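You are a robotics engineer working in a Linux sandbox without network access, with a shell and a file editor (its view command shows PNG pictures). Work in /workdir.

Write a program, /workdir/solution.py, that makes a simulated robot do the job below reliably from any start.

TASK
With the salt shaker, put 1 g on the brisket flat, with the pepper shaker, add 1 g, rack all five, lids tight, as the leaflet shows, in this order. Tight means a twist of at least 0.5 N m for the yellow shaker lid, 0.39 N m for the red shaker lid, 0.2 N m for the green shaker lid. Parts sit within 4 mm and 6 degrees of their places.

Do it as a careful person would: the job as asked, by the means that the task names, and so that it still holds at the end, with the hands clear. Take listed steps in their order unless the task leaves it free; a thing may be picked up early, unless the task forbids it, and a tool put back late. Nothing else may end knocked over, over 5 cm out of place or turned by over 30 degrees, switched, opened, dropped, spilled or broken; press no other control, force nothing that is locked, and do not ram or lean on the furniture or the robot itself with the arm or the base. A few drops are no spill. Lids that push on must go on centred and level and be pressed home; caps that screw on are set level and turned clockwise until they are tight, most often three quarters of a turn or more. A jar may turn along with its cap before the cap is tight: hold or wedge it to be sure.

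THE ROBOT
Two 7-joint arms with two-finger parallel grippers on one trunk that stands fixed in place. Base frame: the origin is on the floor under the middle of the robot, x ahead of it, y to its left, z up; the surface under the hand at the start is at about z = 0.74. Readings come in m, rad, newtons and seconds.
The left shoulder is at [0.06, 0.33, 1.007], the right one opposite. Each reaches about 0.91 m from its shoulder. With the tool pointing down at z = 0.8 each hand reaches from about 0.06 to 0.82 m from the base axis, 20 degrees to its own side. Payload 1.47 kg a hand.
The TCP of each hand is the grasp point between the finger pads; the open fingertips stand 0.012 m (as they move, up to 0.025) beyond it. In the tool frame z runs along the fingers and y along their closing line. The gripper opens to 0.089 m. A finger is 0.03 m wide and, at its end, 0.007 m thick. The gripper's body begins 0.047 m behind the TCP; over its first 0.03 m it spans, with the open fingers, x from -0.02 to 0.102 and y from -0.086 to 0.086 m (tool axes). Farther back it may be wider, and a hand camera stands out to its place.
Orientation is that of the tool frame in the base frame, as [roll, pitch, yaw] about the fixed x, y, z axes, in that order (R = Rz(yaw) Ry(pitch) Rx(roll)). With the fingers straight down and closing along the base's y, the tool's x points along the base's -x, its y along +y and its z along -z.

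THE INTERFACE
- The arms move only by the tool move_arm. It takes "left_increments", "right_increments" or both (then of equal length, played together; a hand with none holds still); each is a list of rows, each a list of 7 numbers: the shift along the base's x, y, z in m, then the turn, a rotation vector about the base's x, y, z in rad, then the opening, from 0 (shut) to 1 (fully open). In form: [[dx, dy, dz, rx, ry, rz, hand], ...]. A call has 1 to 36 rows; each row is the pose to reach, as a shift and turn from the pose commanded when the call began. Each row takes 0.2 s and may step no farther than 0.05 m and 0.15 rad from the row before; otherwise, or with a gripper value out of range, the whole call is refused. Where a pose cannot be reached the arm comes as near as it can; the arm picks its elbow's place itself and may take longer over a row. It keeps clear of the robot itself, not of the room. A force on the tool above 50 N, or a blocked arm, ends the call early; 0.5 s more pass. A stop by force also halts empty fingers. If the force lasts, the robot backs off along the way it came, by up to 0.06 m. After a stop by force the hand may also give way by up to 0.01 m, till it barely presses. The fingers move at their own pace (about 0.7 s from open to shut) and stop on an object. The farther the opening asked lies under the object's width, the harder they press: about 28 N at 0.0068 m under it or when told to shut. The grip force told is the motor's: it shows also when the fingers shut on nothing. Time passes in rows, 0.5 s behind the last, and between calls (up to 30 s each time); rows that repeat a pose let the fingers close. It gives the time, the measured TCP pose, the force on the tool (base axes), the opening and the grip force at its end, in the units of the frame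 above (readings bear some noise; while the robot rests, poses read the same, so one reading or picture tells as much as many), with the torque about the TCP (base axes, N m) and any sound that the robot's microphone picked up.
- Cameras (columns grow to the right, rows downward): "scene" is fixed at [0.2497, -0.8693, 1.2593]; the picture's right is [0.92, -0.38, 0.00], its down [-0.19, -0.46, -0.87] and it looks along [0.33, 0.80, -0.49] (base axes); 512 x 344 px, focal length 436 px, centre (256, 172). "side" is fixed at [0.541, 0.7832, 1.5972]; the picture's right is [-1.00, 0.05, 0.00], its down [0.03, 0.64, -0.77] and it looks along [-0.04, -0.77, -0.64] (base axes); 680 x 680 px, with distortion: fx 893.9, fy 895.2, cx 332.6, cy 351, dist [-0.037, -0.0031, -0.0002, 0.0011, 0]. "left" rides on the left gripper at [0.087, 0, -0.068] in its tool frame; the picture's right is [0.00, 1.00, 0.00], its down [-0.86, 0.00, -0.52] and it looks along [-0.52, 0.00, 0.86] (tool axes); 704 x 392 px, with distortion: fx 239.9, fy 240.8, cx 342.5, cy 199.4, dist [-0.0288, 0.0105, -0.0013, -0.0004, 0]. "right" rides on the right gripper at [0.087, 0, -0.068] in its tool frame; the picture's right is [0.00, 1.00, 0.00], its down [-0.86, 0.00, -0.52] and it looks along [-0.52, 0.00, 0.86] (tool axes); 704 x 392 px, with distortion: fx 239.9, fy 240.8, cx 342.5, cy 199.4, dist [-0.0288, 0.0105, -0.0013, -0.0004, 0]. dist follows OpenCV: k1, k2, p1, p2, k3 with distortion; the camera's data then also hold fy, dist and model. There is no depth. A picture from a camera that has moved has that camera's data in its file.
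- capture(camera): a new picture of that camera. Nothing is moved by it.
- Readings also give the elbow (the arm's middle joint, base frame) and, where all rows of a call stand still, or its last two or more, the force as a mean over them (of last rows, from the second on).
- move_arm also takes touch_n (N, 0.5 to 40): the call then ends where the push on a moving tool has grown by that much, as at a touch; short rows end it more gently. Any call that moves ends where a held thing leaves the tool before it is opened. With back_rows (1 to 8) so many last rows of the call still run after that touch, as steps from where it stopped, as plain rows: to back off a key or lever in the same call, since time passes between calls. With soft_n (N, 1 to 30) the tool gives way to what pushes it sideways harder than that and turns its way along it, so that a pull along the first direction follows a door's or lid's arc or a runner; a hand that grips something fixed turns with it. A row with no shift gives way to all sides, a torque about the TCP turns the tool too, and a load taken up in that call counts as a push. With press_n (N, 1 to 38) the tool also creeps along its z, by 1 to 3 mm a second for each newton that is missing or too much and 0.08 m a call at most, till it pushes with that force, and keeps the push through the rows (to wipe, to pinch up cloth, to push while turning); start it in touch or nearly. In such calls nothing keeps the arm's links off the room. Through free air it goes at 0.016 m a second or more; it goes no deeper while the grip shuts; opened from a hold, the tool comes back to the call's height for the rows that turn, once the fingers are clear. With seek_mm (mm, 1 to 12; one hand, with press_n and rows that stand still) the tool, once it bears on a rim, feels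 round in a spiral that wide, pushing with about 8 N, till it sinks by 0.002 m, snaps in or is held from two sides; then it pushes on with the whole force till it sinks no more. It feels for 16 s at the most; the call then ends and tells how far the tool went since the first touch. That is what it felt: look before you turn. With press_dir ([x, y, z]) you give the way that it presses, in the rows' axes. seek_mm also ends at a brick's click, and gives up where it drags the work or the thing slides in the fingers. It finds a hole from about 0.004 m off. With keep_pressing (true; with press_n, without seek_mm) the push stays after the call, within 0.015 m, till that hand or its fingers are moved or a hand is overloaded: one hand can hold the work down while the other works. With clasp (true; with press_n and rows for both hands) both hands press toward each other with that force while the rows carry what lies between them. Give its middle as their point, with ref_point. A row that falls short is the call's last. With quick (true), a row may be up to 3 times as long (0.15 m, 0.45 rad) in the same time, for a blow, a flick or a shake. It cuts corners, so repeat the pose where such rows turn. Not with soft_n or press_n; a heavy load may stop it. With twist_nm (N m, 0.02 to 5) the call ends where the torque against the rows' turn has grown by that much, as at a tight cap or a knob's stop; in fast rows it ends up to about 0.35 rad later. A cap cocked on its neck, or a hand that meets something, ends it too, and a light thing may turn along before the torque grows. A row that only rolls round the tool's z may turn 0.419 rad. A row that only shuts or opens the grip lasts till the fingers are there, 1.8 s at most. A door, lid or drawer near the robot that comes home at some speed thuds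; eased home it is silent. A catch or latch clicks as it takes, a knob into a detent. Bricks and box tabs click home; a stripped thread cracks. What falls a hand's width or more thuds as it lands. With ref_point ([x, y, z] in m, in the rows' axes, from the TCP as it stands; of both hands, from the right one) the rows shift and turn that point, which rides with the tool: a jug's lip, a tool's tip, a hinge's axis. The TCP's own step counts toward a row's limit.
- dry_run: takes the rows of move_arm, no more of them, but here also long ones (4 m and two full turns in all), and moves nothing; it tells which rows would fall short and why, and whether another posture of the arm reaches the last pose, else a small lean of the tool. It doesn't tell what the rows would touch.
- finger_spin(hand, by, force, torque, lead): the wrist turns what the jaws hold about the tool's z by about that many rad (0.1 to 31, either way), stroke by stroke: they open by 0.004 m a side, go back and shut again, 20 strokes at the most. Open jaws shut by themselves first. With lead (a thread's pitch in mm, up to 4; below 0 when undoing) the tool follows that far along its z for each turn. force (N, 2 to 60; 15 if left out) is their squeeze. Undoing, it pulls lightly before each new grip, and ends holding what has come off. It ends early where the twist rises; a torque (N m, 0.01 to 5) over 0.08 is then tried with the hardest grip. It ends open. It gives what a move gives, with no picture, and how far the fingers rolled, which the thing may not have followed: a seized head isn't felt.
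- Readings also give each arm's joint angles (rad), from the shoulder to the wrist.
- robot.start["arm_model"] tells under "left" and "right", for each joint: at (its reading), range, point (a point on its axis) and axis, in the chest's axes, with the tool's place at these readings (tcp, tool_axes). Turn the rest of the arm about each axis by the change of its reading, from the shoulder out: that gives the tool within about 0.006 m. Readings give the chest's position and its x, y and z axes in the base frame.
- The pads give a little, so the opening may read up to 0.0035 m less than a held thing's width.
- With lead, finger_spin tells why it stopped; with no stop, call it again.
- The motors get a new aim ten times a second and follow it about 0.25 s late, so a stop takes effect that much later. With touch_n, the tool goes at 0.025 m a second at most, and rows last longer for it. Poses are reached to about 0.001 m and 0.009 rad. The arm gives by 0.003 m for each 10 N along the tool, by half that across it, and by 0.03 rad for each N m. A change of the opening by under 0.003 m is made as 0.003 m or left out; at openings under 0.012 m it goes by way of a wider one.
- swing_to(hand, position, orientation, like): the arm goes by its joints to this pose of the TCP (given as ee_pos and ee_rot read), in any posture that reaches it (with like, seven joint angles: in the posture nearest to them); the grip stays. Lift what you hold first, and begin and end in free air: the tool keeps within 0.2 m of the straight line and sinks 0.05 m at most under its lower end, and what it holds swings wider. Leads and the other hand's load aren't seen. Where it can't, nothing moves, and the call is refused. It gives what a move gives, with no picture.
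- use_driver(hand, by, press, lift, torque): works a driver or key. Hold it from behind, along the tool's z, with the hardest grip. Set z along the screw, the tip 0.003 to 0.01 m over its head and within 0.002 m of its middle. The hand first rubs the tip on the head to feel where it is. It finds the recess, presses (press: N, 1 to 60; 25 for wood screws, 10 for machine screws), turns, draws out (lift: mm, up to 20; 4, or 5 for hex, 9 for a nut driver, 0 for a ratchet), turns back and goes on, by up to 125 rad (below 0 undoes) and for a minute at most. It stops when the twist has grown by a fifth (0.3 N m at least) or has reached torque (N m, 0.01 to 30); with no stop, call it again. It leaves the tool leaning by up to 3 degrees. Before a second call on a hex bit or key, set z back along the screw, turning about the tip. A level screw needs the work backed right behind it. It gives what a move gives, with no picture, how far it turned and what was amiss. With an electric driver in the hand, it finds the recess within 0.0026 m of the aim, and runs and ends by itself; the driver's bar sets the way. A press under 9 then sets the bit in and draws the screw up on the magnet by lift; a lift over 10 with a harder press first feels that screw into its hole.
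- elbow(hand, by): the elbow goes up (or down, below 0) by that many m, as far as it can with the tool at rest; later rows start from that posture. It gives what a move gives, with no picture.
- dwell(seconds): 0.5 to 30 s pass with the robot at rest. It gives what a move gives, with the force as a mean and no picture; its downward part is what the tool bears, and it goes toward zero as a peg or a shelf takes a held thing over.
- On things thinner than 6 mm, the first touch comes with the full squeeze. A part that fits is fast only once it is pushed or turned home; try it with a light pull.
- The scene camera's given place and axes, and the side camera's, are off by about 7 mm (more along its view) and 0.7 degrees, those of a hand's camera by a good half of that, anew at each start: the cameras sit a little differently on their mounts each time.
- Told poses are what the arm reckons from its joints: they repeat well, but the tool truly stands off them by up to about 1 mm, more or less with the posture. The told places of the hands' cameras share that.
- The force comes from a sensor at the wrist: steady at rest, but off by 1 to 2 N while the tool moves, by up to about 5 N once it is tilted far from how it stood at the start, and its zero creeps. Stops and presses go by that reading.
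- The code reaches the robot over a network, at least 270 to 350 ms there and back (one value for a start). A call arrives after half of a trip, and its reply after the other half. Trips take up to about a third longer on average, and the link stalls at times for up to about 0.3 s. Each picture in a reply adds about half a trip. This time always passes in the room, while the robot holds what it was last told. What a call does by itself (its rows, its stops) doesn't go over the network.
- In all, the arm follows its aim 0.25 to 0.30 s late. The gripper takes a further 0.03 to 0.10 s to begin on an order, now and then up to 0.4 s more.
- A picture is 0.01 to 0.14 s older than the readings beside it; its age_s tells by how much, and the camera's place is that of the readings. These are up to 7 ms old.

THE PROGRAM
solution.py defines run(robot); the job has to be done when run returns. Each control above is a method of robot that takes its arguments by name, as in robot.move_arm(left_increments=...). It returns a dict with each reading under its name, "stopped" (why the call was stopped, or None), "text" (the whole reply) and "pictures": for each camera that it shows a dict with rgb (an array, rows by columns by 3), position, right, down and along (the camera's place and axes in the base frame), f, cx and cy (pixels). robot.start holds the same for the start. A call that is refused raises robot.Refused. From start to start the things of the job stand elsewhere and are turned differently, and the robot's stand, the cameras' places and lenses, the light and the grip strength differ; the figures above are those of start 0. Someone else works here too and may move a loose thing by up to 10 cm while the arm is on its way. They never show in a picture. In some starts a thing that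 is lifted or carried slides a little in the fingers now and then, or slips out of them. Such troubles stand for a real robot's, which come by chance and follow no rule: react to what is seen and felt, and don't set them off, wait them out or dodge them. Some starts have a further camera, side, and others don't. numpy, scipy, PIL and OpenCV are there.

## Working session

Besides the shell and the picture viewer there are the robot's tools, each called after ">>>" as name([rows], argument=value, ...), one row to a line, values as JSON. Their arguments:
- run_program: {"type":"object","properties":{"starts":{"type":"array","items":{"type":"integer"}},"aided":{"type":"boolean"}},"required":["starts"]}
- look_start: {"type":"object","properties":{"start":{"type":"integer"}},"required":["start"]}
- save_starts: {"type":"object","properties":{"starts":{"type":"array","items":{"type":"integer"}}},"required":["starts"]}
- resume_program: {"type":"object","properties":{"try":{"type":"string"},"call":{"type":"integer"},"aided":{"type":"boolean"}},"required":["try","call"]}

Start 0 reads:
time: 0.0
left_ee_pos: [0.5141, 0.5752, 0.9856]
left_ee_rot: [3.142, 0.0, 3.142]
left_ft_force: [0.0, 0.0, 0.0]
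left_moment: [0.0, 0.0, 0.0]
left_gripper_width: 0.0888
left_grip_force: 0.1
left_joint angles: [0.091, 0.175, -0.632, 1.813, 0.11, 1.189, 2.567]
left_elbow: [0.1551, 0.3528, 1.2879]
right_ee_pos: [0.4657, -0.294, 1.0124]
right_ee_rot: [3.138, 0.001, 3.14]
right_ft_force: [0.0, 0.0, 0.0]
right_moment: [0.0, 0.0, 0.0]
right_gripper_width: 0.0888
right_grip_force: 0.0
right_joint angles: [1.234, -0.466, -0.972, 2.14, -0.393, 1.297, -2.714]
right_elbow: [0.0658, -0.4439, 1.282]
chest position: [-0.0, -0.0002, 1.007]
chest axes: [[1.0, 0.0004, 0.0], [-0.0004, 1.0, 0.0], [0.0, 0.0, 1.0]]
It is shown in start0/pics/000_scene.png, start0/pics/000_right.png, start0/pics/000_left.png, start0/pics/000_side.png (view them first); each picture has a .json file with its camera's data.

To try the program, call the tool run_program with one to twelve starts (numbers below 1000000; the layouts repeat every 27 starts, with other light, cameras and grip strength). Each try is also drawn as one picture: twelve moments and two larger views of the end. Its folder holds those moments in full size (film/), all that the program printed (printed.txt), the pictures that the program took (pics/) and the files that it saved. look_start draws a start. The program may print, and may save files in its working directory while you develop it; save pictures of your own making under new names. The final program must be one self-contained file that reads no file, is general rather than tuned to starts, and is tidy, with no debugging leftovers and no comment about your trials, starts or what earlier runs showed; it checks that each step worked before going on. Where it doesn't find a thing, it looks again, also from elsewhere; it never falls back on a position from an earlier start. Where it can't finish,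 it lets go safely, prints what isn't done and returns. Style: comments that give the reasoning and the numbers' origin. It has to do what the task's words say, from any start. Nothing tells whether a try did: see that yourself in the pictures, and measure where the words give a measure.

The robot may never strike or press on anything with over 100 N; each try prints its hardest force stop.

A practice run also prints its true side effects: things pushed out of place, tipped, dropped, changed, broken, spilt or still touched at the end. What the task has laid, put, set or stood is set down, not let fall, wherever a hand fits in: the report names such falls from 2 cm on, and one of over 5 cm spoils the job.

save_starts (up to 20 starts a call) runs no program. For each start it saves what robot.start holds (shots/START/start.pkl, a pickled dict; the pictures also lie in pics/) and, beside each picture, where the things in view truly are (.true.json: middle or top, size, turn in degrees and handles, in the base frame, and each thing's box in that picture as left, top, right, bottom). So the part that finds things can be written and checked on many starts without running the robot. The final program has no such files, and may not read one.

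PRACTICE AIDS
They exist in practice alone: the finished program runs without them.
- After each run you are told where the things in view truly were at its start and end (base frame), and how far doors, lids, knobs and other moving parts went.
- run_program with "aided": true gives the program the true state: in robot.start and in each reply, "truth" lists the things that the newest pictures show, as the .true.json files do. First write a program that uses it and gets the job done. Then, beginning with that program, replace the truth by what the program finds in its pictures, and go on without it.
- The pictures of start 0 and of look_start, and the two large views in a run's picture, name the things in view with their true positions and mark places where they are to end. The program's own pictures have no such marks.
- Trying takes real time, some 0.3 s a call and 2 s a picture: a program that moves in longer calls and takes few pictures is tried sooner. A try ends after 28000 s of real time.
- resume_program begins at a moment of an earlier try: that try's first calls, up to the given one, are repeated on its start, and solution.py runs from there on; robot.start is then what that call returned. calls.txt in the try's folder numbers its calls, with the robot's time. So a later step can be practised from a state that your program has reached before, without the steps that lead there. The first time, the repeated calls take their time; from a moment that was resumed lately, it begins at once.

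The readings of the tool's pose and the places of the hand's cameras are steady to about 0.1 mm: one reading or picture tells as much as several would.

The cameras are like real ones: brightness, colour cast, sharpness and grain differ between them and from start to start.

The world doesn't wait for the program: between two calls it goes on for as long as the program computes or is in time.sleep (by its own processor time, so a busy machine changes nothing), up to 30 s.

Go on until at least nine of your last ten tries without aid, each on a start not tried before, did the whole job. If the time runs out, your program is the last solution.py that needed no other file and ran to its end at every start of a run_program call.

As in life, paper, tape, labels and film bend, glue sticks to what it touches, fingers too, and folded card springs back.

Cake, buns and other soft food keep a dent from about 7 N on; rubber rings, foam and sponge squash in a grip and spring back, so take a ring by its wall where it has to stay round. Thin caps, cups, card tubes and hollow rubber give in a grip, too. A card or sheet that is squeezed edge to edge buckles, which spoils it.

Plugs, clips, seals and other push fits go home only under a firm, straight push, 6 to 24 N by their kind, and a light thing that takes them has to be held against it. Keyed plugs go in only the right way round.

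```bash
cd /workdir; ls -laR . | head -60; nproc; free -g; python3 -c "import cv2, numpy, scipy; print(cv2.__version__, numpy.__version__, scipy.__version__)"; python3 --version
```

```text
.:
total 16
drwxr-xr-x  4 agent agent 4096 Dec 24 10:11 .
drwxr-xr-x 22 root  root  4096 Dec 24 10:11 ..
drwxr-xr-x  2 agent agent 4096 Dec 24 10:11 pics
drwxr-xr-x  3 agent agent 4096 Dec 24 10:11 start0

./pics:
total 8
drwxr-xr-x 2 agent agent 4096 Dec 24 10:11 .
drwxr-xr-x 4 agent agent 4096 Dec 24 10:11 ..

./start0:
total 12
drwxr-xr-x 3 agent agent 4096 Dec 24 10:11 .
drwxr-xr-x 4 agent agent 4096 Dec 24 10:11 ..
drwxr-xr-x 2 agent agent 4096 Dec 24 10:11 pics

./start0/pics:
total 1640
drwxr-xr-x 2 agent agent   4096 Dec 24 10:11 .
drwxr-xr-x 3 agent agent   4096 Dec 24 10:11 ..
-rw-r--r-- 1 agent agent    273 Jan  1  1970 000_left.json
-rw-r--r-- 1 agent agent 351028 Jan  1  1970 000_left.png
-rw-r--r-- 1 agent agent    275 Jan  1  1970 000_right.json
-rw-r--r-- 1 agent agent 410629 Jan  1  1970 000_right.png
-rw-r--r-- 1 agent agent    199 Jan  1  1970 000_scene.json
-rw-r--r-- 1 agent agent 274364 Jan  1  1970 000_scene.png
-rw-r--r-- 1 agent agent    276 Jan  1  1970 000_side.json
-rw-r--r-- 1 agent agent 611020 Jan  1  1970 000_side.png
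2
               total        used        free      shared  buff/cache   available
Mem:               3           0           3           0           0           3
Swap:              0           0           0
4.12.0 2.3.5 1.16.1
Python 3.13.15
```

View /workdir/start0/pics/000_scene.png

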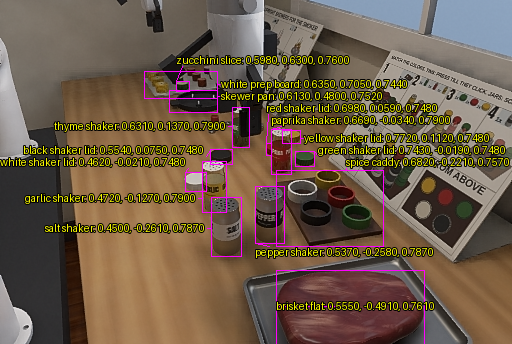

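View /workdir/start0/pics/000_right.png

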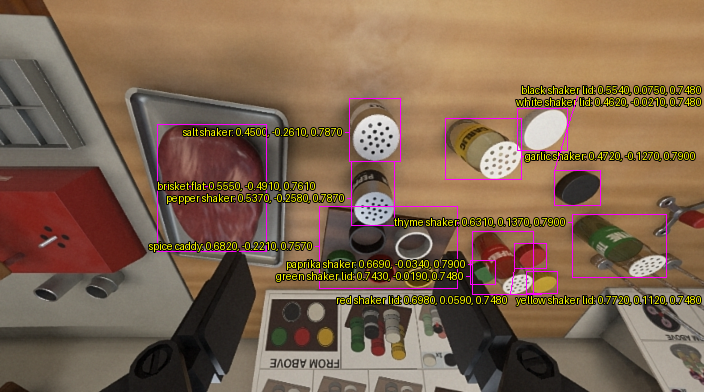

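View /workdir/start0/pics/000_left.png

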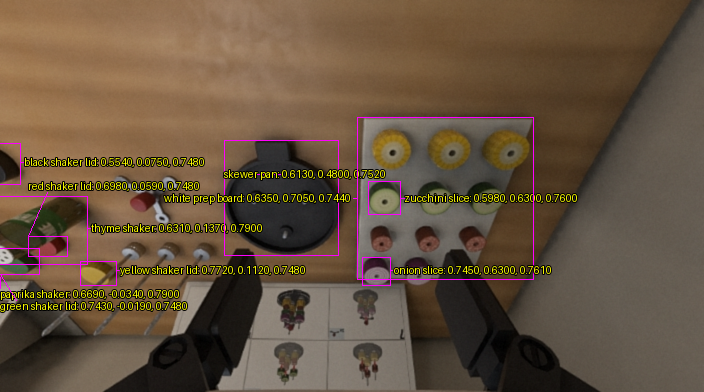

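View /workdir/start0/pics/000_side.png

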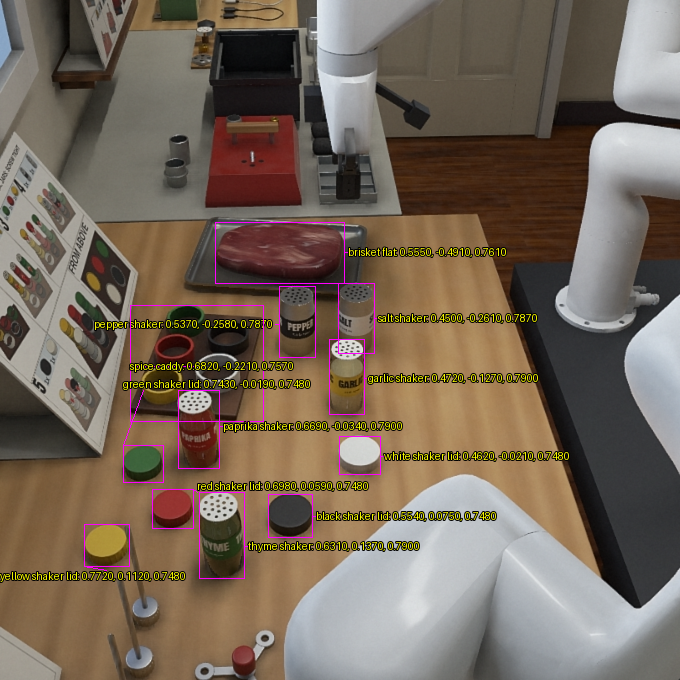

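>>> save_starts(starts=[0,1,2,3,4,5,6,7,8,9,10,11,12,13,14,15,16,17,18,19])

```text
shots/0: start.pkl, pics/000_scene.true.json, pics/000_right.true.json, pics/000_left.true.json, pics/000_side.true.json
shots/1: start.pkl, pics/000_scene.true.json, pics/000_right.true.json, pics/000_left.true.json, pics/000_side.true.json
shots/2: start.pkl, pics/000_scene.true.json, pics/000_right.true.json, pics/000_left.true.json, pics/000_side.true.json
shots/3: start.pkl, pics/000_scene.true.json, pics/000_right.true.json, pics/000_left.true.json, pics/000_side.true.json
shots/4: start.pkl, pics/000_scene.true.json, pics/000_right.true.json, pics/000_left.true.json, pics/000_side.true.json
shots/5: start.pkl, pics/000_scene.true.json, pics/000_right.true.json, pics/000_left.true.json, pics/000_side.true.json
shots/6: start.pkl, pics/000_scene.true.json, pics/000_right.true.json, pics/000_left.true.json, pics/000_side.true.json
shots/7: start.pkl, pics/000_scene.true.json, pics/000_right.true.json, pics/000_left.true.json, pics/000_side.true.json
shots/8: start.pkl, pics/000_scene.true.json, pics/000_right.true.json, pics/000_left.true.json, pics/000_side.true.json
shots/9: start.pkl, pics/000_scene.true.json, pics/000_right.true.json, pics/000_left.true.json, pics/000_side.true.json
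shots/10: start.pkl, pics/000_scene.true.json, pics/000_right.true.json, pics/000_left.true.json, pics/000_side.true.json
shots/11: start.pkl, pics/000_scene.true.json, pics/000_right.true.json, pics/000_left.true.json, pics/000_side.true.json
shots/12: start.pkl, pics/000_scene.true.json, pics/000_right.true.json, pics/000_left.true.json, pics/000_side.true.json
shots/13: start.pkl, pics/000_scene.true.json, pics/000_right.true.json, pics/000_left.true.json, pics/000_side.true.json
shots/14: start.pkl, pics/000_scene.true.json, pics/000_right.true.json, pics/000_left.true.json, pics/000_side.true.json
shots/15: start.pkl, pics/000_scene.true.json, pics/000_right.true.json, pics/000_left.true.json, pics/000_side.true.json
shots/16: start.pkl, pics/000_scene.true.json, pics/000_right.true.json, pics/000_left.true.json, pics/000_side.true.json
shots/17: start.pkl, pics/000_scene.true.json, pics/000_right.true.json, pics/000_left.true.json, pics/000_side.true.json
shots/18: start.pkl, pics/000_scene.true.json, pics/000_right.true.json, pics/000_left.true.json, pics/000_side.true.json
shots/19: start.pkl, pics/000_scene.true.json, pics/000_right.true.json, pics/000_left.true.json, pics/000_side.true.json
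```

>>> save_starts(starts=[20,21,22,23,24,25,26])

```text
shots/20: start.pkl, pics/000_scene.true.json, pics/000_right.true.json, pics/000_left.true.json, pics/000_side.true.json
shots/21: start.pkl, pics/000_scene.true.json, pics/000_right.true.json, pics/000_left.true.json, pics/000_side.true.json
shots/22: start.pkl, pics/000_scene.true.json, pics/000_right.true.json, pics/000_left.true.json, pics/000_side.true.json
shots/23: start.pkl, pics/000_scene.true.json, pics/000_right.true.json, pics/000_left.true.json, pics/000_side.true.json
shots/24: start.pkl, pics/000_scene.true.json, pics/000_right.true.json, pics/000_left.true.json, pics/000_side.true.json
shots/25: start.pkl, pics/000_scene.true.json, pics/000_right.true.json, pics/000_left.true.json, pics/000_side.true.json
shots/26: start.pkl, pics/000_scene.true.json, pics/000_right.true.json, pics/000_left.true.json, pics/000_side.true.json
```

```bash
cd /workdir; ls shots/0 shots/0/pics; for c in scene right left side; do echo $c; cat shots/0/pics/000_$c.true.json; echo; cat shots/0/pics/000_$c.json; echo; done; python3 -c "
import pickle
d=pickle.load(open('shots/0/start.pkl','rb'))
for k,v in d.items():
    if k=='pictures':
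        for c,p in v.items(): print(c,{a:(b if a!='rgb' else b.shape) for a,b in p.items()})
    else: print(k,':',v)
"
```

```text
shots/0:
pics
start.pkl

shots/0/pics:
000_left.json
000_left.png
000_left.true.json
000_right.json
000_right.png
000_right.true.json
000_scene.json
000_scene.png
000_scene.true.json
000_side.json
000_side.png
000_side.true.json
scene
{"time_s": 0.0, "things": [{"name": "salt shaker", "centre": [0.45, -0.261, 0.787], "size": [0.052, 0.052, 0.095], "yaw": 135.0, "tilt": 0, "foot_top_z": [0.74, 0.835], "box": [211, 197, 241, 256]}, {"name": "brisket flat", "centre": [0.555, -0.491, 0.761], "corners": [[0.458, -0.527, 0.756], [0.646, -0.551, 0.762], [0.667, -0.469, 0.752], [0.484, -0.421, 0.765]], "top_z": 0.78, "box": [276, 270, 424, 344]}, {"name": "pepper shaker", "centre": [0.537, -0.258, 0.787], "size": [0.052, 0.052, 0.095], "yaw": 74.0, "tilt": 0, "foot_top_z": [0.74, 0.835], "box": [255, 186, 284, 243]}, {"name": "spice caddy", "centre": [0.682, -0.221, 0.757], "size": [0.224, 0.15, 0.034], "yaw": -99.0, "tilt": 0, "foot_top_z": [0.74, 0.774], "box": [276, 170, 383, 246]}, {"name": "garlic shaker", "centre": [0.472, -0.127, 0.79], "size": [0.046, 0.046, 0.1], "yaw": -164.0, "tilt": 0, "foot_top_z": [0.74, 0.84], "box": [202, 161, 226, 212]}, {"name": "paprika shaker", "centre": [0.669, -0.034, 0.79], "size": [0.046, 0.046, 0.1], "yaw": 176.0, "tilt": 0, "foot_top_z": [0.74, 0.84], "box": [271, 129, 291, 174]}, {"name": "thyme shaker", "centre": [0.631, 0.137, 0.79], "size": [0.046, 0.046, 0.1], "yaw": 157.0, "tilt": 0, "foot_top_z": [0.74, 0.84], "box": [232, 107, 249, 147]}, {"name": "white shaker lid", "centre": [0.462, -0.021, 0.748], "size": [0.054, 0.054, 0.017], "yaw": -75.0, "tilt": 0, "foot_top_z": [0.74, 0.757], "box": [185, 172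, 206, 191]}, {"name": "black shaker lid", "centre": [0.554, 0.075, 0.748], "size": [0.054, 0.054, 0.017], "yaw": -86.0, "tilt": 0, "foot_top_z": [0.74, 0.757], "box": [210, 149, 232, 164]}, {"name": "yellow shaker lid", "centre": [0.772, 0.112, 0.748], "size": [0.048, 0.048, 0.017], "yaw": -88.0, "tilt": 0, "foot_top_z": [0.74, 0.757], "box": [282, 130, 300, 143]}, {"name": "red shaker lid", "centre": [0.698, 0.059, 0.748], "size": [0.048, 0.048, 0.017], "yaw": -106.0, "tilt": 0, "foot_top_z": [0.74, 0.757], "box": [266, 143, 271, 155]}, {"name": "green shaker lid", "centre": [0.743, -0.019, 0.748], "size": [0.048, 0.048, 0.017], "yaw": -89.0, "tilt": 0, "foot_top_z": [0.74, 0.757], "box": [295, 151, 314, 166]}, {"name": "zucchini slice", "centre": [0.598, 0.63, 0.76], "size": [0.044, 0.042, 0.022], "yaw": 7.0, "tilt": 0, "foot_top_z": [0.749, 0.771], "box": [176, 81, 189, 91]}, {"name": "skewer pan", "centre": [0.613, 0.48, 0.752], "size": [0.17, 0.193, 0.025], "yaw": -90.0, "tilt": 0, "foot_top_z": [0.74, 0.765], "box": [169, 90, 217, 112]}, {"name": "white prep board", "centre": [0.635, 0.705, 0.744], "size": [0.215, 0.29, 0.009], "yaw": -90.0, "tilt": 0, "foot_top_z": [0.74, 0.749], "box": [144, 71, 217, 98]}, {"name": "onion slice", "centre": [0.745, 0.63, 0.761], "size": [0.047, 0.045, 0.024], "yaw": 41.0, "tilt": 0, "foot_top_z": [0.749, 0.773]}]}
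{"position": [0.2497, -0.8693, 1.2593], "right": [0.9247, -0.3807, 0.0], "down": [-0.1876, -0.4556, -0.8702], "along": [0.3313, 0.8046, -0.4927], "f": 436.2, "cx": 256.0, "cy": 172.0, "age_s": 0.039}
right
{"time_s": 0.0, "things": [{"name": "salt shaker", "centre": [0.45, -0.261, 0.787], "size": [0.052, 0.052, 0.095], "yaw": 135.0, "tilt": 0, "foot_top_z": [0.74, 0.835], "box": [349, 98, 400, 161]}, {"name": "brisket flat", "centre": [0.555, -0.491, 0.761], "corners": [[0.458, -0.527, 0.756], [0.646, -0.551, 0.762], [0.667, -0.469, 0.752], [0.484, -0.421, 0.765]], "top_z": 0.78, "box": [157, 124, 266, 251]}, {"name": "pepper shaker", "centre": [0.537, -0.258, 0.787], "size": [0.052, 0.052, 0.095], "yaw": 74.0, "tilt": 0, "foot_top_z": [0.74, 0.835], "box": [351, 161, 394, 225]}, {"name": "spice caddy", "centre": [0.682, -0.221, 0.757], "size": [0.224, 0.15, 0.034], "yaw": -99.0, "tilt": 0, "foot_top_z": [0.74, 0.774], "box": [319, 206, 457, 288]}, {"name": "garlic shaker", "centre": [0.472, -0.127, 0.79], "size": [0.046, 0.046, 0.1], "yaw": -164.0, "tilt": 0, "foot_top_z": [0.74, 0.84], "box": [445, 118, 521, 179]}, {"name": "paprika shaker", "centre": [0.669, -0.034, 0.79], "size": [0.046, 0.046, 0.1], "yaw": 176.0, "tilt": 0, "foot_top_z": [0.74, 0.84], "box": [472, 231, 533, 294]}, {"name": "thyme shaker", "centre": [0.631, 0.137, 0.79], "size": [0.046, 0.046, 0.1], "yaw": 157.0, "tilt": 0, "foot_top_z": [0.74, 0.84], "box": [572, 214, 666, 277]}, {"name": "white shaker lid", "centre": [0.462, -0.021, 0.748], "size": [0.054, 0.054, 0.017], "yaw": -75.0, "tilt": 0, "foot_top_z": [0.74, 0.757], "box": [517, 108, 567, 150]}, {"name": "black shaker lid", "centre": [0.554, 0.075, 0.748], "size": [0.054, 0.054, 0.017], "yaw": -86.0, "tilt": 0, "foot_top_z": [0.74, 0.757],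 "box": [554, 170, 600, 205]}, {"name": "yellow shaker lid", "centre": [0.772, 0.112, 0.748], "size": [0.048, 0.048, 0.017], "yaw": -88.0, "tilt": 0, "foot_top_z": [0.74, 0.757], "box": [526, 271, 557, 293]}, {"name": "red shaker lid", "centre": [0.698, 0.059, 0.748], "size": [0.048, 0.048, 0.017], "yaw": -106.0, "tilt": 0, "foot_top_z": [0.74, 0.757], "box": [514, 243, 546, 268]}, {"name": "green shaker lid", "centre": [0.743, -0.019, 0.748], "size": [0.048, 0.048, 0.017], "yaw": -89.0, "tilt": 0, "foot_top_z": [0.74, 0.757], "box": [470, 260, 495, 284]}, {"name": "zucchini slice", "centre": [0.598, 0.63, 0.76], "size": [0.044, 0.042, 0.022], "yaw": 7.0, "tilt": 0, "foot_top_z": [0.749, 0.771]}, {"name": "skewer pan", "centre": [0.613, 0.48, 0.752], "size": [0.17, 0.193, 0.025], "yaw": -90.0, "tilt": 0, "foot_top_z": [0.74, 0.765]}, {"name": "white prep board", "centre": [0.635, 0.705, 0.744], "size": [0.215, 0.29, 0.009], "yaw": -90.0, "tilt": 0, "foot_top_z": [0.74, 0.749]}, {"name": "onion slice", "centre": [0.745, 0.63, 0.761], "size": [0.047, 0.045, 0.024], "yaw": 41.0, "tilt": 0, "foot_top_z": [0.749, 0.773]}]}
{"position": [0.3794, -0.2934, 1.0801], "right": [0.0019, 1.0, 0.0036], "down": [0.8553, -0.0034, 0.5182], "along": [0.5182, 0.002, -0.8553], "f": 239.9, "cx": 342.5, "cy": 199.4, "fy": 240.8, "dist": [-0.0288, 0.0105, -0.0013, -0.0004, 0], "model": "radial", "age_s": 0.044}
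left
{"time_s": 0.0, "things": [{"name": "salt shaker", "centre": [0.45, -0.261, 0.787], "size": [0.052, 0.052, 0.095], "yaw": 135.0, "tilt": 0, "foot_top_z": [0.74, 0.835]}, {"name": "brisket flat", "centre": [0.555, -0.491, 0.761], "corners": [[0.458, -0.527, 0.756], [0.646, -0.551, 0.762], [0.667, -0.469, 0.752], [0.484, -0.421, 0.765]], "top_z": 0.78}, {"name": "pepper shaker", "centre": [0.537, -0.258, 0.787], "size": [0.052, 0.052, 0.095], "yaw": 74.0, "tilt": 0, "foot_top_z": [0.74, 0.835]}, {"name": "spice caddy", "centre": [0.682, -0.221, 0.757], "size": [0.224, 0.15, 0.034], "yaw": -99.0, "tilt": 0, "foot_top_z": [0.74, 0.774]}, {"name": "garlic shaker", "centre": [0.472, -0.127, 0.79], "size": [0.046, 0.046, 0.1], "yaw": -164.0, "tilt": 0, "foot_top_z": [0.74, 0.84]}, {"name": "paprika shaker", "centre": [0.669, -0.034, 0.79], "size": [0.046, 0.046, 0.1], "yaw": 176.0, "tilt": 0, "foot_top_z": [0.74, 0.84], "box": [-21, 219, -2, 240]}, {"name": "thyme shaker", "centre": [0.631, 0.137, 0.79], "size": [0.046, 0.046, 0.1], "yaw": 157.0, "tilt": 0, "foot_top_z": [0.74, 0.84], "box": [-22, 196, 87, 264]}, {"name": "white shaker lid", "centre": [0.462, -0.021, 0.748], "size": [0.054, 0.054, 0.017], "yaw": -75.0, "tilt": 0, "foot_top_z": [0.74, 0.757]}, {"name": "black shaker lid", "centre": [0.554, 0.075, 0.748], "size": [0.054, 0.054, 0.017], "yaw": -86.0, "tilt": 0, "foot_top_z": [0.74, 0.757], "box": [-22, 143, 20, 184]}, {"name": "yellow shaker lid", "centre": [0.772, 0.112, 0.748], "size": [0.048, 0.048, 0.017], "yaw": -88.0, "tilt": 0, "foot_top_z": [0.74, 0.757], "box": [80, 261, 116, 285]}, {"name": "red shaker lid", "centre": [0.698, 0.059, 0.748], "size": [0.048, 0.048, 0.017], "yaw": -106.0, "tilt": 0, "foot_top_z": [0.74, 0.757], "box": [28, 236, 67, 256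]}, {"name": "green shaker lid", "centre": [0.743, -0.019, 0.748], "size": [0.048, 0.048, 0.017], "yaw": -89.0, "tilt": 0, "foot_top_z": [0.74, 0.757], "box": [-7, 248, 39, 274]}, {"name": "zucchini slice", "centre": [0.598, 0.63, 0.76], "size": [0.044, 0.042, 0.022], "yaw": 7.0, "tilt": 0, "foot_top_z": [0.749, 0.771], "box": [368, 181, 400, 214]}, {"name": "skewer pan", "centre": [0.613, 0.48, 0.752], "size": [0.17, 0.193, 0.025], "yaw": -90.0, "tilt": 0, "foot_top_z": [0.74, 0.765], "box": [224, 140, 338, 255]}, {"name": "white prep board", "centre": [0.635, 0.705, 0.744], "size": [0.215, 0.29, 0.009], "yaw": -90.0, "tilt": 0, "foot_top_z": [0.74, 0.749], "box": [357, 117, 533, 279]}, {"name": "onion slice", "centre": [0.745, 0.63, 0.761], "size": [0.047, 0.045, 0.024], "yaw": 41.0, "tilt": 0, "foot_top_z": [0.749, 0.773], "box": [362, 257, 390, 285]}]}
{"position": [0.428, 0.5752, 1.0531], "right": [0.0002, 1.0, -0.0002], "down": [0.8555, -0.0, 0.5179], "along": [0.5179, -0.0002, -0.8555], "f": 239.9, "cx": 342.5, "cy": 199.4, "fy": 240.8, "dist": [-0.0288, 0.0105, -0.0013, -0.0004, 0], "model": "radial", "age_s": 0.039}
side
{"time_s": 0.0, "things": [{"name": "salt shaker", "centre": [0.45, -0.261, 0.787], "size": [0.052, 0.052, 0.095], "yaw": 135.0, "tilt": 0, "foot_top_z": [0.74, 0.835], "box": [338, 283, 374, 353]}, {"name": "brisket flat", "centre": [0.555, -0.491, 0.761], "corners": [[0.458, -0.527, 0.756], [0.646, -0.551, 0.762], [0.667, -0.469, 0.752], [0.484, -0.421, 0.765]], "top_z": 0.78, "box": [215, 222, 344, 283]}, {"name": "pepper shaker", "centre": [0.537, -0.258, 0.787], "size": [0.052, 0.052, 0.095], "yaw": 74.0, "tilt": 0, "foot_top_z": [0.74, 0.835], "box": [279, 286, 315, 357]}, {"name": "spice caddy", "centre": [0.682, -0.221, 0.757], "size": [0.224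, 0.15, 0.034], "yaw": -99.0, "tilt": 0, "foot_top_z": [0.74, 0.774], "box": [130, 305, 263, 421]}, {"name": "garlic shaker", "centre": [0.472, -0.127, 0.79], "size": [0.046, 0.046, 0.1], "yaw": -164.0, "tilt": 0, "foot_top_z": [0.74, 0.84], "box": [329, 339, 364, 414]}, {"name": "paprika shaker", "centre": [0.669, -0.034, 0.79], "size": [0.046, 0.046, 0.1], "yaw": 176.0, "tilt": 0, "foot_top_z": [0.74, 0.84], "box": [178, 390, 219, 468]}, {"name": "thyme shaker", "centre": [0.631, 0.137, 0.79], "size": [0.046, 0.046, 0.1], "yaw": 157.0, "tilt": 0, "foot_top_z": [0.74, 0.84], "box": [199, 492, 244, 578]}, {"name": "white shaker lid", "centre": [0.462, -0.021, 0.748], "size": [0.054, 0.054, 0.017], "yaw": -75.0, "tilt": 0, "foot_top_z": [0.74, 0.757], "box": [339, 436, 380, 474]}, {"name": "black shaker lid", "centre": [0.554, 0.075, 0.748], "size": [0.054, 0.054, 0.017], "yaw": -86.0, "tilt": 0, "foot_top_z": [0.74, 0.757], "box": [268, 494, 312, 537]}, {"name": "yellow shaker lid", "centre": [0.772, 0.112, 0.748], "size": [0.048, 0.048, 0.017], "yaw": -88.0, "tilt": 0, "foot_top_z": [0.74, 0.757], "box": [84, 524, 129, 566]}, {"name": "red shaker lid", "centre": [0.698, 0.059, 0.748], "size": [0.048, 0.048, 0.017], "yaw": -106.0, "tilt": 0, "foot_top_z": [0.74, 0.757], "box": [152, 489, 193, 528]}, {"name": "green shaker lid", "centre": [0.743, -0.019, 0.748], "size": [0.048, 0.048, 0.017], "yaw": -89.0, "tilt": 0, "foot_top_z": [0.74, 0.757], "box": [123, 445, 163, 482]}, {"name": "zucchini slice", "centre": [0.598, 0.63, 0.76], "size": [0.044, 0.042, 0.022], "yaw": 7.0, "tilt": 0, "foot_top_z": [0.749, 0.771]}, {"name": "skewer pan", "centre": [0.613, 0.48, 0.752], "size": [0.17, 0.193, 0.025], "yaw": -90.0, "tilt": 0, "foot_top_z": [0.74, 0.765]}, {"name": "white prep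 board", "centre": [0.635, 0.705, 0.744], "size": [0.215, 0.29, 0.009], "yaw": -90.0, "tilt": 0, "foot_top_z": [0.74, 0.749]}, {"name": "onion slice", "centre": [0.745, 0.63, 0.761], "size": [0.047, 0.045, 0.024], "yaw": 41.0, "tilt": 0, "foot_top_z": [0.749, 0.773]}]}
{"position": [0.541, 0.7832, 1.5972], "right": [-0.9986, 0.0531, 0.0], "down": [0.0339, 0.6384, -0.7689], "along": [-0.0408, -0.7679, -0.6393], "f": 893.9, "cx": 332.6, "cy": 351.0, "fy": 895.2, "dist": [-0.037, -0.0031, -0.0002, 0.0011, 0], "model": "radial", "age_s": 0.031}
stopped : None
text : time: 0.0
left_ee_pos: [0.5141, 0.5752, 0.9856]
left_ee_rot: [3.142, 0.0, 3.142]
left_ft_force: [0.0, 0.0, 0.0]
left_moment: [0.0, 0.0, 0.0]
left_gripper_width: 0.0888
left_grip_force: 0.1
left_joint angles: [0.091, 0.175, -0.632, 1.813, 0.11, 1.189, 2.567]
left_elbow: [0.1551, 0.3528, 1.2879]
right_ee_pos: [0.4657, -0.294, 1.0124]
right_ee_rot: [3.138, 0.001, 3.14]
right_ft_force: [0.0, 0.0, 0.0]
right_moment: [0.0, 0.0, 0.0]
right_gripper_width: 0.0888
right_grip_force: 0.0
right_joint angles: [1.234, -0.466, -0.972, 2.14, -0.393, 1.297, -2.714]
right_elbow: [0.0658, -0.4439, 1.282]
chest position: [-0.0, -0.0002, 1.007]
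chest axes: [[1.0, 0.0004, 0.0], [-0.0004, 1.0, 0.0], [0.0, 0.0, 1.0]]
time : 0.0
left_ee_pos : [0.5141, 0.5752, 0.9856]
left_ee_rot : [3.142, 0.0, 3.142]
left_ft_force : [0.0, 0.0, 0.0]
left_moment : [0.0, 0.0, 0.0]
left_gripper_width : 0.0888
left_grip_force : 0.1
left_joint angles : [0.091, 0.175, -0.632, 1.813, 0.11, 1.189, 2.567]
left_elbow : [0.1551, 0.3528, 1.2879]
right_ee_pos : [0.4657, -0.294, 1.0124]
right_ee_rot : [3.138, 0.001, 3.14]
right_ft_force : [0.0, 0.0, 0.0]
right_moment : [0.0, 0.0, 0.0]
right_gripper_width : 0.0888
right_grip_force : 0.0
right_joint angles : [1.234, -0.466, -0.972, 2.14, -0.393, 1.297, -2.714]
right_elbow : [0.0658, -0.4439, 1.282]
chest position : [-0.0, -0.0002, 1.007]
chest axes : [[1.0, 0.0004, 0.0], [-0.0004, 1.0, 0.0], [0.0, 0.0, 1.0]]
scene {'position': array([ 0.2497, -0.8693,  1.2593]), 'right': array([ 0.9247, -0.3807,  0.    ]), 'down': array([-0.1876, -0.4556, -0.8702]), 'along': array([ 0.3313,  0.8046, -0.4927]), 'f': 436.2, 'cx': 256.0, 'cy': 172.0, 'age_s': 0.039, 'rgb': (344, 512, 3)}
right {'position': array([ 0.3794, -0.2934,  1.0801]), 'right': array([0.0019, 1.    , 0.0036]), 'down': array([ 0.8553, -0.0034,  0.5182]), 'along': array([ 0.5182,  0.002 , -0.8553]), 'f': 239.9, 'cx': 342.5, 'cy': 199.4, 'fy': 240.8, 'dist': array([-0.0288,  0.0105, -0.0013, -0.0004,  0.    ]), 'model': 'radial', 'age_s': 0.044, 'rgb': (392, 704, 3)}
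left {'position': array([0.428 , 0.5752, 1.0531]), 'right': array([ 2.e-04,  1.e+00, -2.e-04]), 'down': array([ 0.8555, -0.    ,  0.5179]), 'along': array([ 5.179e-01, -2.000e-04, -8.555e-01]), 'f': 239.9, 'cx': 342.5, 'cy': 199.4, 'fy': 240.8, 'dist': array([-0.0288,  0.0105, -0.0013, -0.0004,  0.    ]), 'model': 'radial', 'age_s': 0.039, 'rgb': (392, 704, 3)}
side {'position': array([0.541 , 0.7832, 1.5972]), 'right': array([-0.9986,  0.0531,  0.    ]), 'down': array([ 0.0339,  0.6384, -0.7689]), 'along': array([-0.0408, -0.7679, -0.6393]), 'f': 893.9, 'cx': 332.6, 'cy': 351.0, 'fy': 895.2, 'dist': array([-0.037 , -0.0031, -0.0002,  0.0011,  0.    ]), 'model': 'radial', 'age_s': 0.031, 'rgb': (680, 680, 3)}
arm_model : {'left': {'at': [0.09023, 0.17436, -0.63094, 1.81252, 0.11048, 1.18944, 2.56738], 'range': [[-3.05433, 3.05433], [-2.02458, 2.05949], [-3.05433, 3.05433], [-0.05236, 3.15905], [-3.05433, 3.05433], [-1.65806, 3.10669], [-3.05433, 3.05433]], 'point': [[0.06, 0.33, 0.0], [0.06, 0.33, 0.0], [0.1106, 0.3254, 0.2886], [0.155, 0.3525, 0.2812], [0.4506, 0.5337, 0.2254], [0.4506, 0.5337, 0.2254], [0.5144, 0.575, 0.1284]], 'axis': [[0.0, 0.0, -1.0], [0.0902, 0.9959, 0.0], [-0.1728, 0.0156, -0.9848], [-0.5058, 0.8565, 0.1023], [-0.7792, -0.5046, 0.3718], [-0.5436, 0.8394, -0.0001], [-0.0004, -0.0002, 1.0]], 'slides': [False, False, False, False, False, False, False], 'tcp': [0.5144, 0.5751, -0.0214], 'tool_axes': [[-1.0, -0.0004, -0.0004], [-0.0004, 1.0, 0.0002], [0.0004, 0.0002, -1.0]]}, 'right': {'at': [1.23377, -0.46653, -0.97285, 2.14065, -0.3927, 1.29643, -2.71451], 'range': [[-3.05433, 3.05433], [-2.02458, 2.05949], [-3.05433, 3.05433], [-0.05236, 3.15905], [-3.05433, 3.05433], [-1.65806, 3.10669], [-3.05433, 3.05433]], 'point': [[0.06, -0.33, 0.0], [0.06, -0.33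, 0.0], [0.0164, -0.4544, 0.2617], [0.0661, -0.4438, 0.275], [0.3963, -0.3267, 0.2518], [0.3963, -0.3267, 0.2518], [0.4656, -0.2949, 0.155]], 'axis': [[0.0, 0.0, 1.0], [-0.9437, 0.3307, 0.0], [-0.1488, -0.4245, 0.8931], [-0.2871, 0.8828, 0.3718], [0.877, 0.3984, -0.2686], [-0.4127, 0.9109, 0.0035], [0.0007, 0.0041, -1.0]], 'slides': [False, False, False, False, False, False, False], 'tcp': [0.4657, -0.2943, 0.0052], 'tool_axes': [[-1.0, 0.0017, -0.0007], [0.0017, 1.0, 0.0041], [0.0007, 0.0041, -1.0]]}}
```

>>> look_start(start=1)

```text
time: 0.0
left_ee_pos: [0.4321, 0.1658, 1.0738]
left_ee_rot: [-3.141, 0.0, -3.14]
left_ft_force: [0.0, 0.0, 0.0]
left_moment: [0.0, 0.0, 0.0]
left_gripper_width: 0.0887
left_grip_force: 0.0
left_joint angles: [0.689, -0.253, -0.237, 1.99, -0.059, 1.398, -2.672]
left_elbow: [0.0489, 0.3552, 1.303]
right_ee_pos: [0.3973, -0.2376, 1.0392]
right_ee_rot: [-3.141, 0.0, -3.142]
right_ft_force: [0.0, 0.0, 0.0]
right_moment: [0.0, 0.0, 0.0]
right_gripper_width: 0.0887
right_grip_force: 0.0
right_joint angles: [1.323, -0.695, -0.784, 2.231, -0.473, 1.459, -2.414]
right_elbow: [0.057, -0.4931, 1.2559]
chest position: [0.0001, -0.0, 1.0069]
chest axes: [[1.0, 0.0004, 0.0], [-0.0004, 1.0, 0.0], [0.0, 0.0, 1.0]]
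pictures: runs/003_start1/pics/000_scene.png, runs/003_start1/pics/000_right.png, runs/003_start1/pics/000_left.png, runs/003_start1/pics/000_side.png
```

```bash
cd /workdir; mkdir -p v; cat > mont.py <<'E'
import cv2, numpy as np, sys
def mont(imgs, cols, path, scale=1.0, labels=None):
    out=[]
    h=max(i.shape[0] for i in imgs); w=max(i.shape[1] for i in imgs)
    for k,i in enumerate(imgs):
        c=np.zeros((h,w,3),np.uint8); c[:i.shape[0],:i.shape[1]]=i
        if scale!=1: c=cv2.resize(c,None,fx=scale,fy=scale,interpolation=cv2.INTER_CUBIC if scale>1 else cv2.INTER_AREA)
        if labels: cv2.putText(c,str(labels[k]),(5,18),0,0.6,(0,255,255),2)
        out.append(c)
    while len(out)%cols: out.append(np.zeros_like(out[0]))
    cv2.imwrite(path,np.vstack([np.hstack(out[r:r+cols]) for r in range(0,len(out),cols)]))
E
python3 -c "
from mont import *
im=cv2.imread('shots/0/pics/000_scene.png'); cv2.imwrite('v/a.png',cv2.resize(im,None,fx=3,fy=3,interpolation=cv2.INTER_CUBIC))
im=cv2.imread('shots/0/pics/000_right.png'); cv2.imwrite('v/b.png',cv2.resize(im,None,fx=2.3,fy=2.3,interpolation=cv2.INTER_CUBIC))
mont([cv2.imread(f'shots/{s}/pics/000_scene.png') for s in range(12)],3,'v/c.png',labels=list(range(12)))
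"
```

```text
(no output)
```

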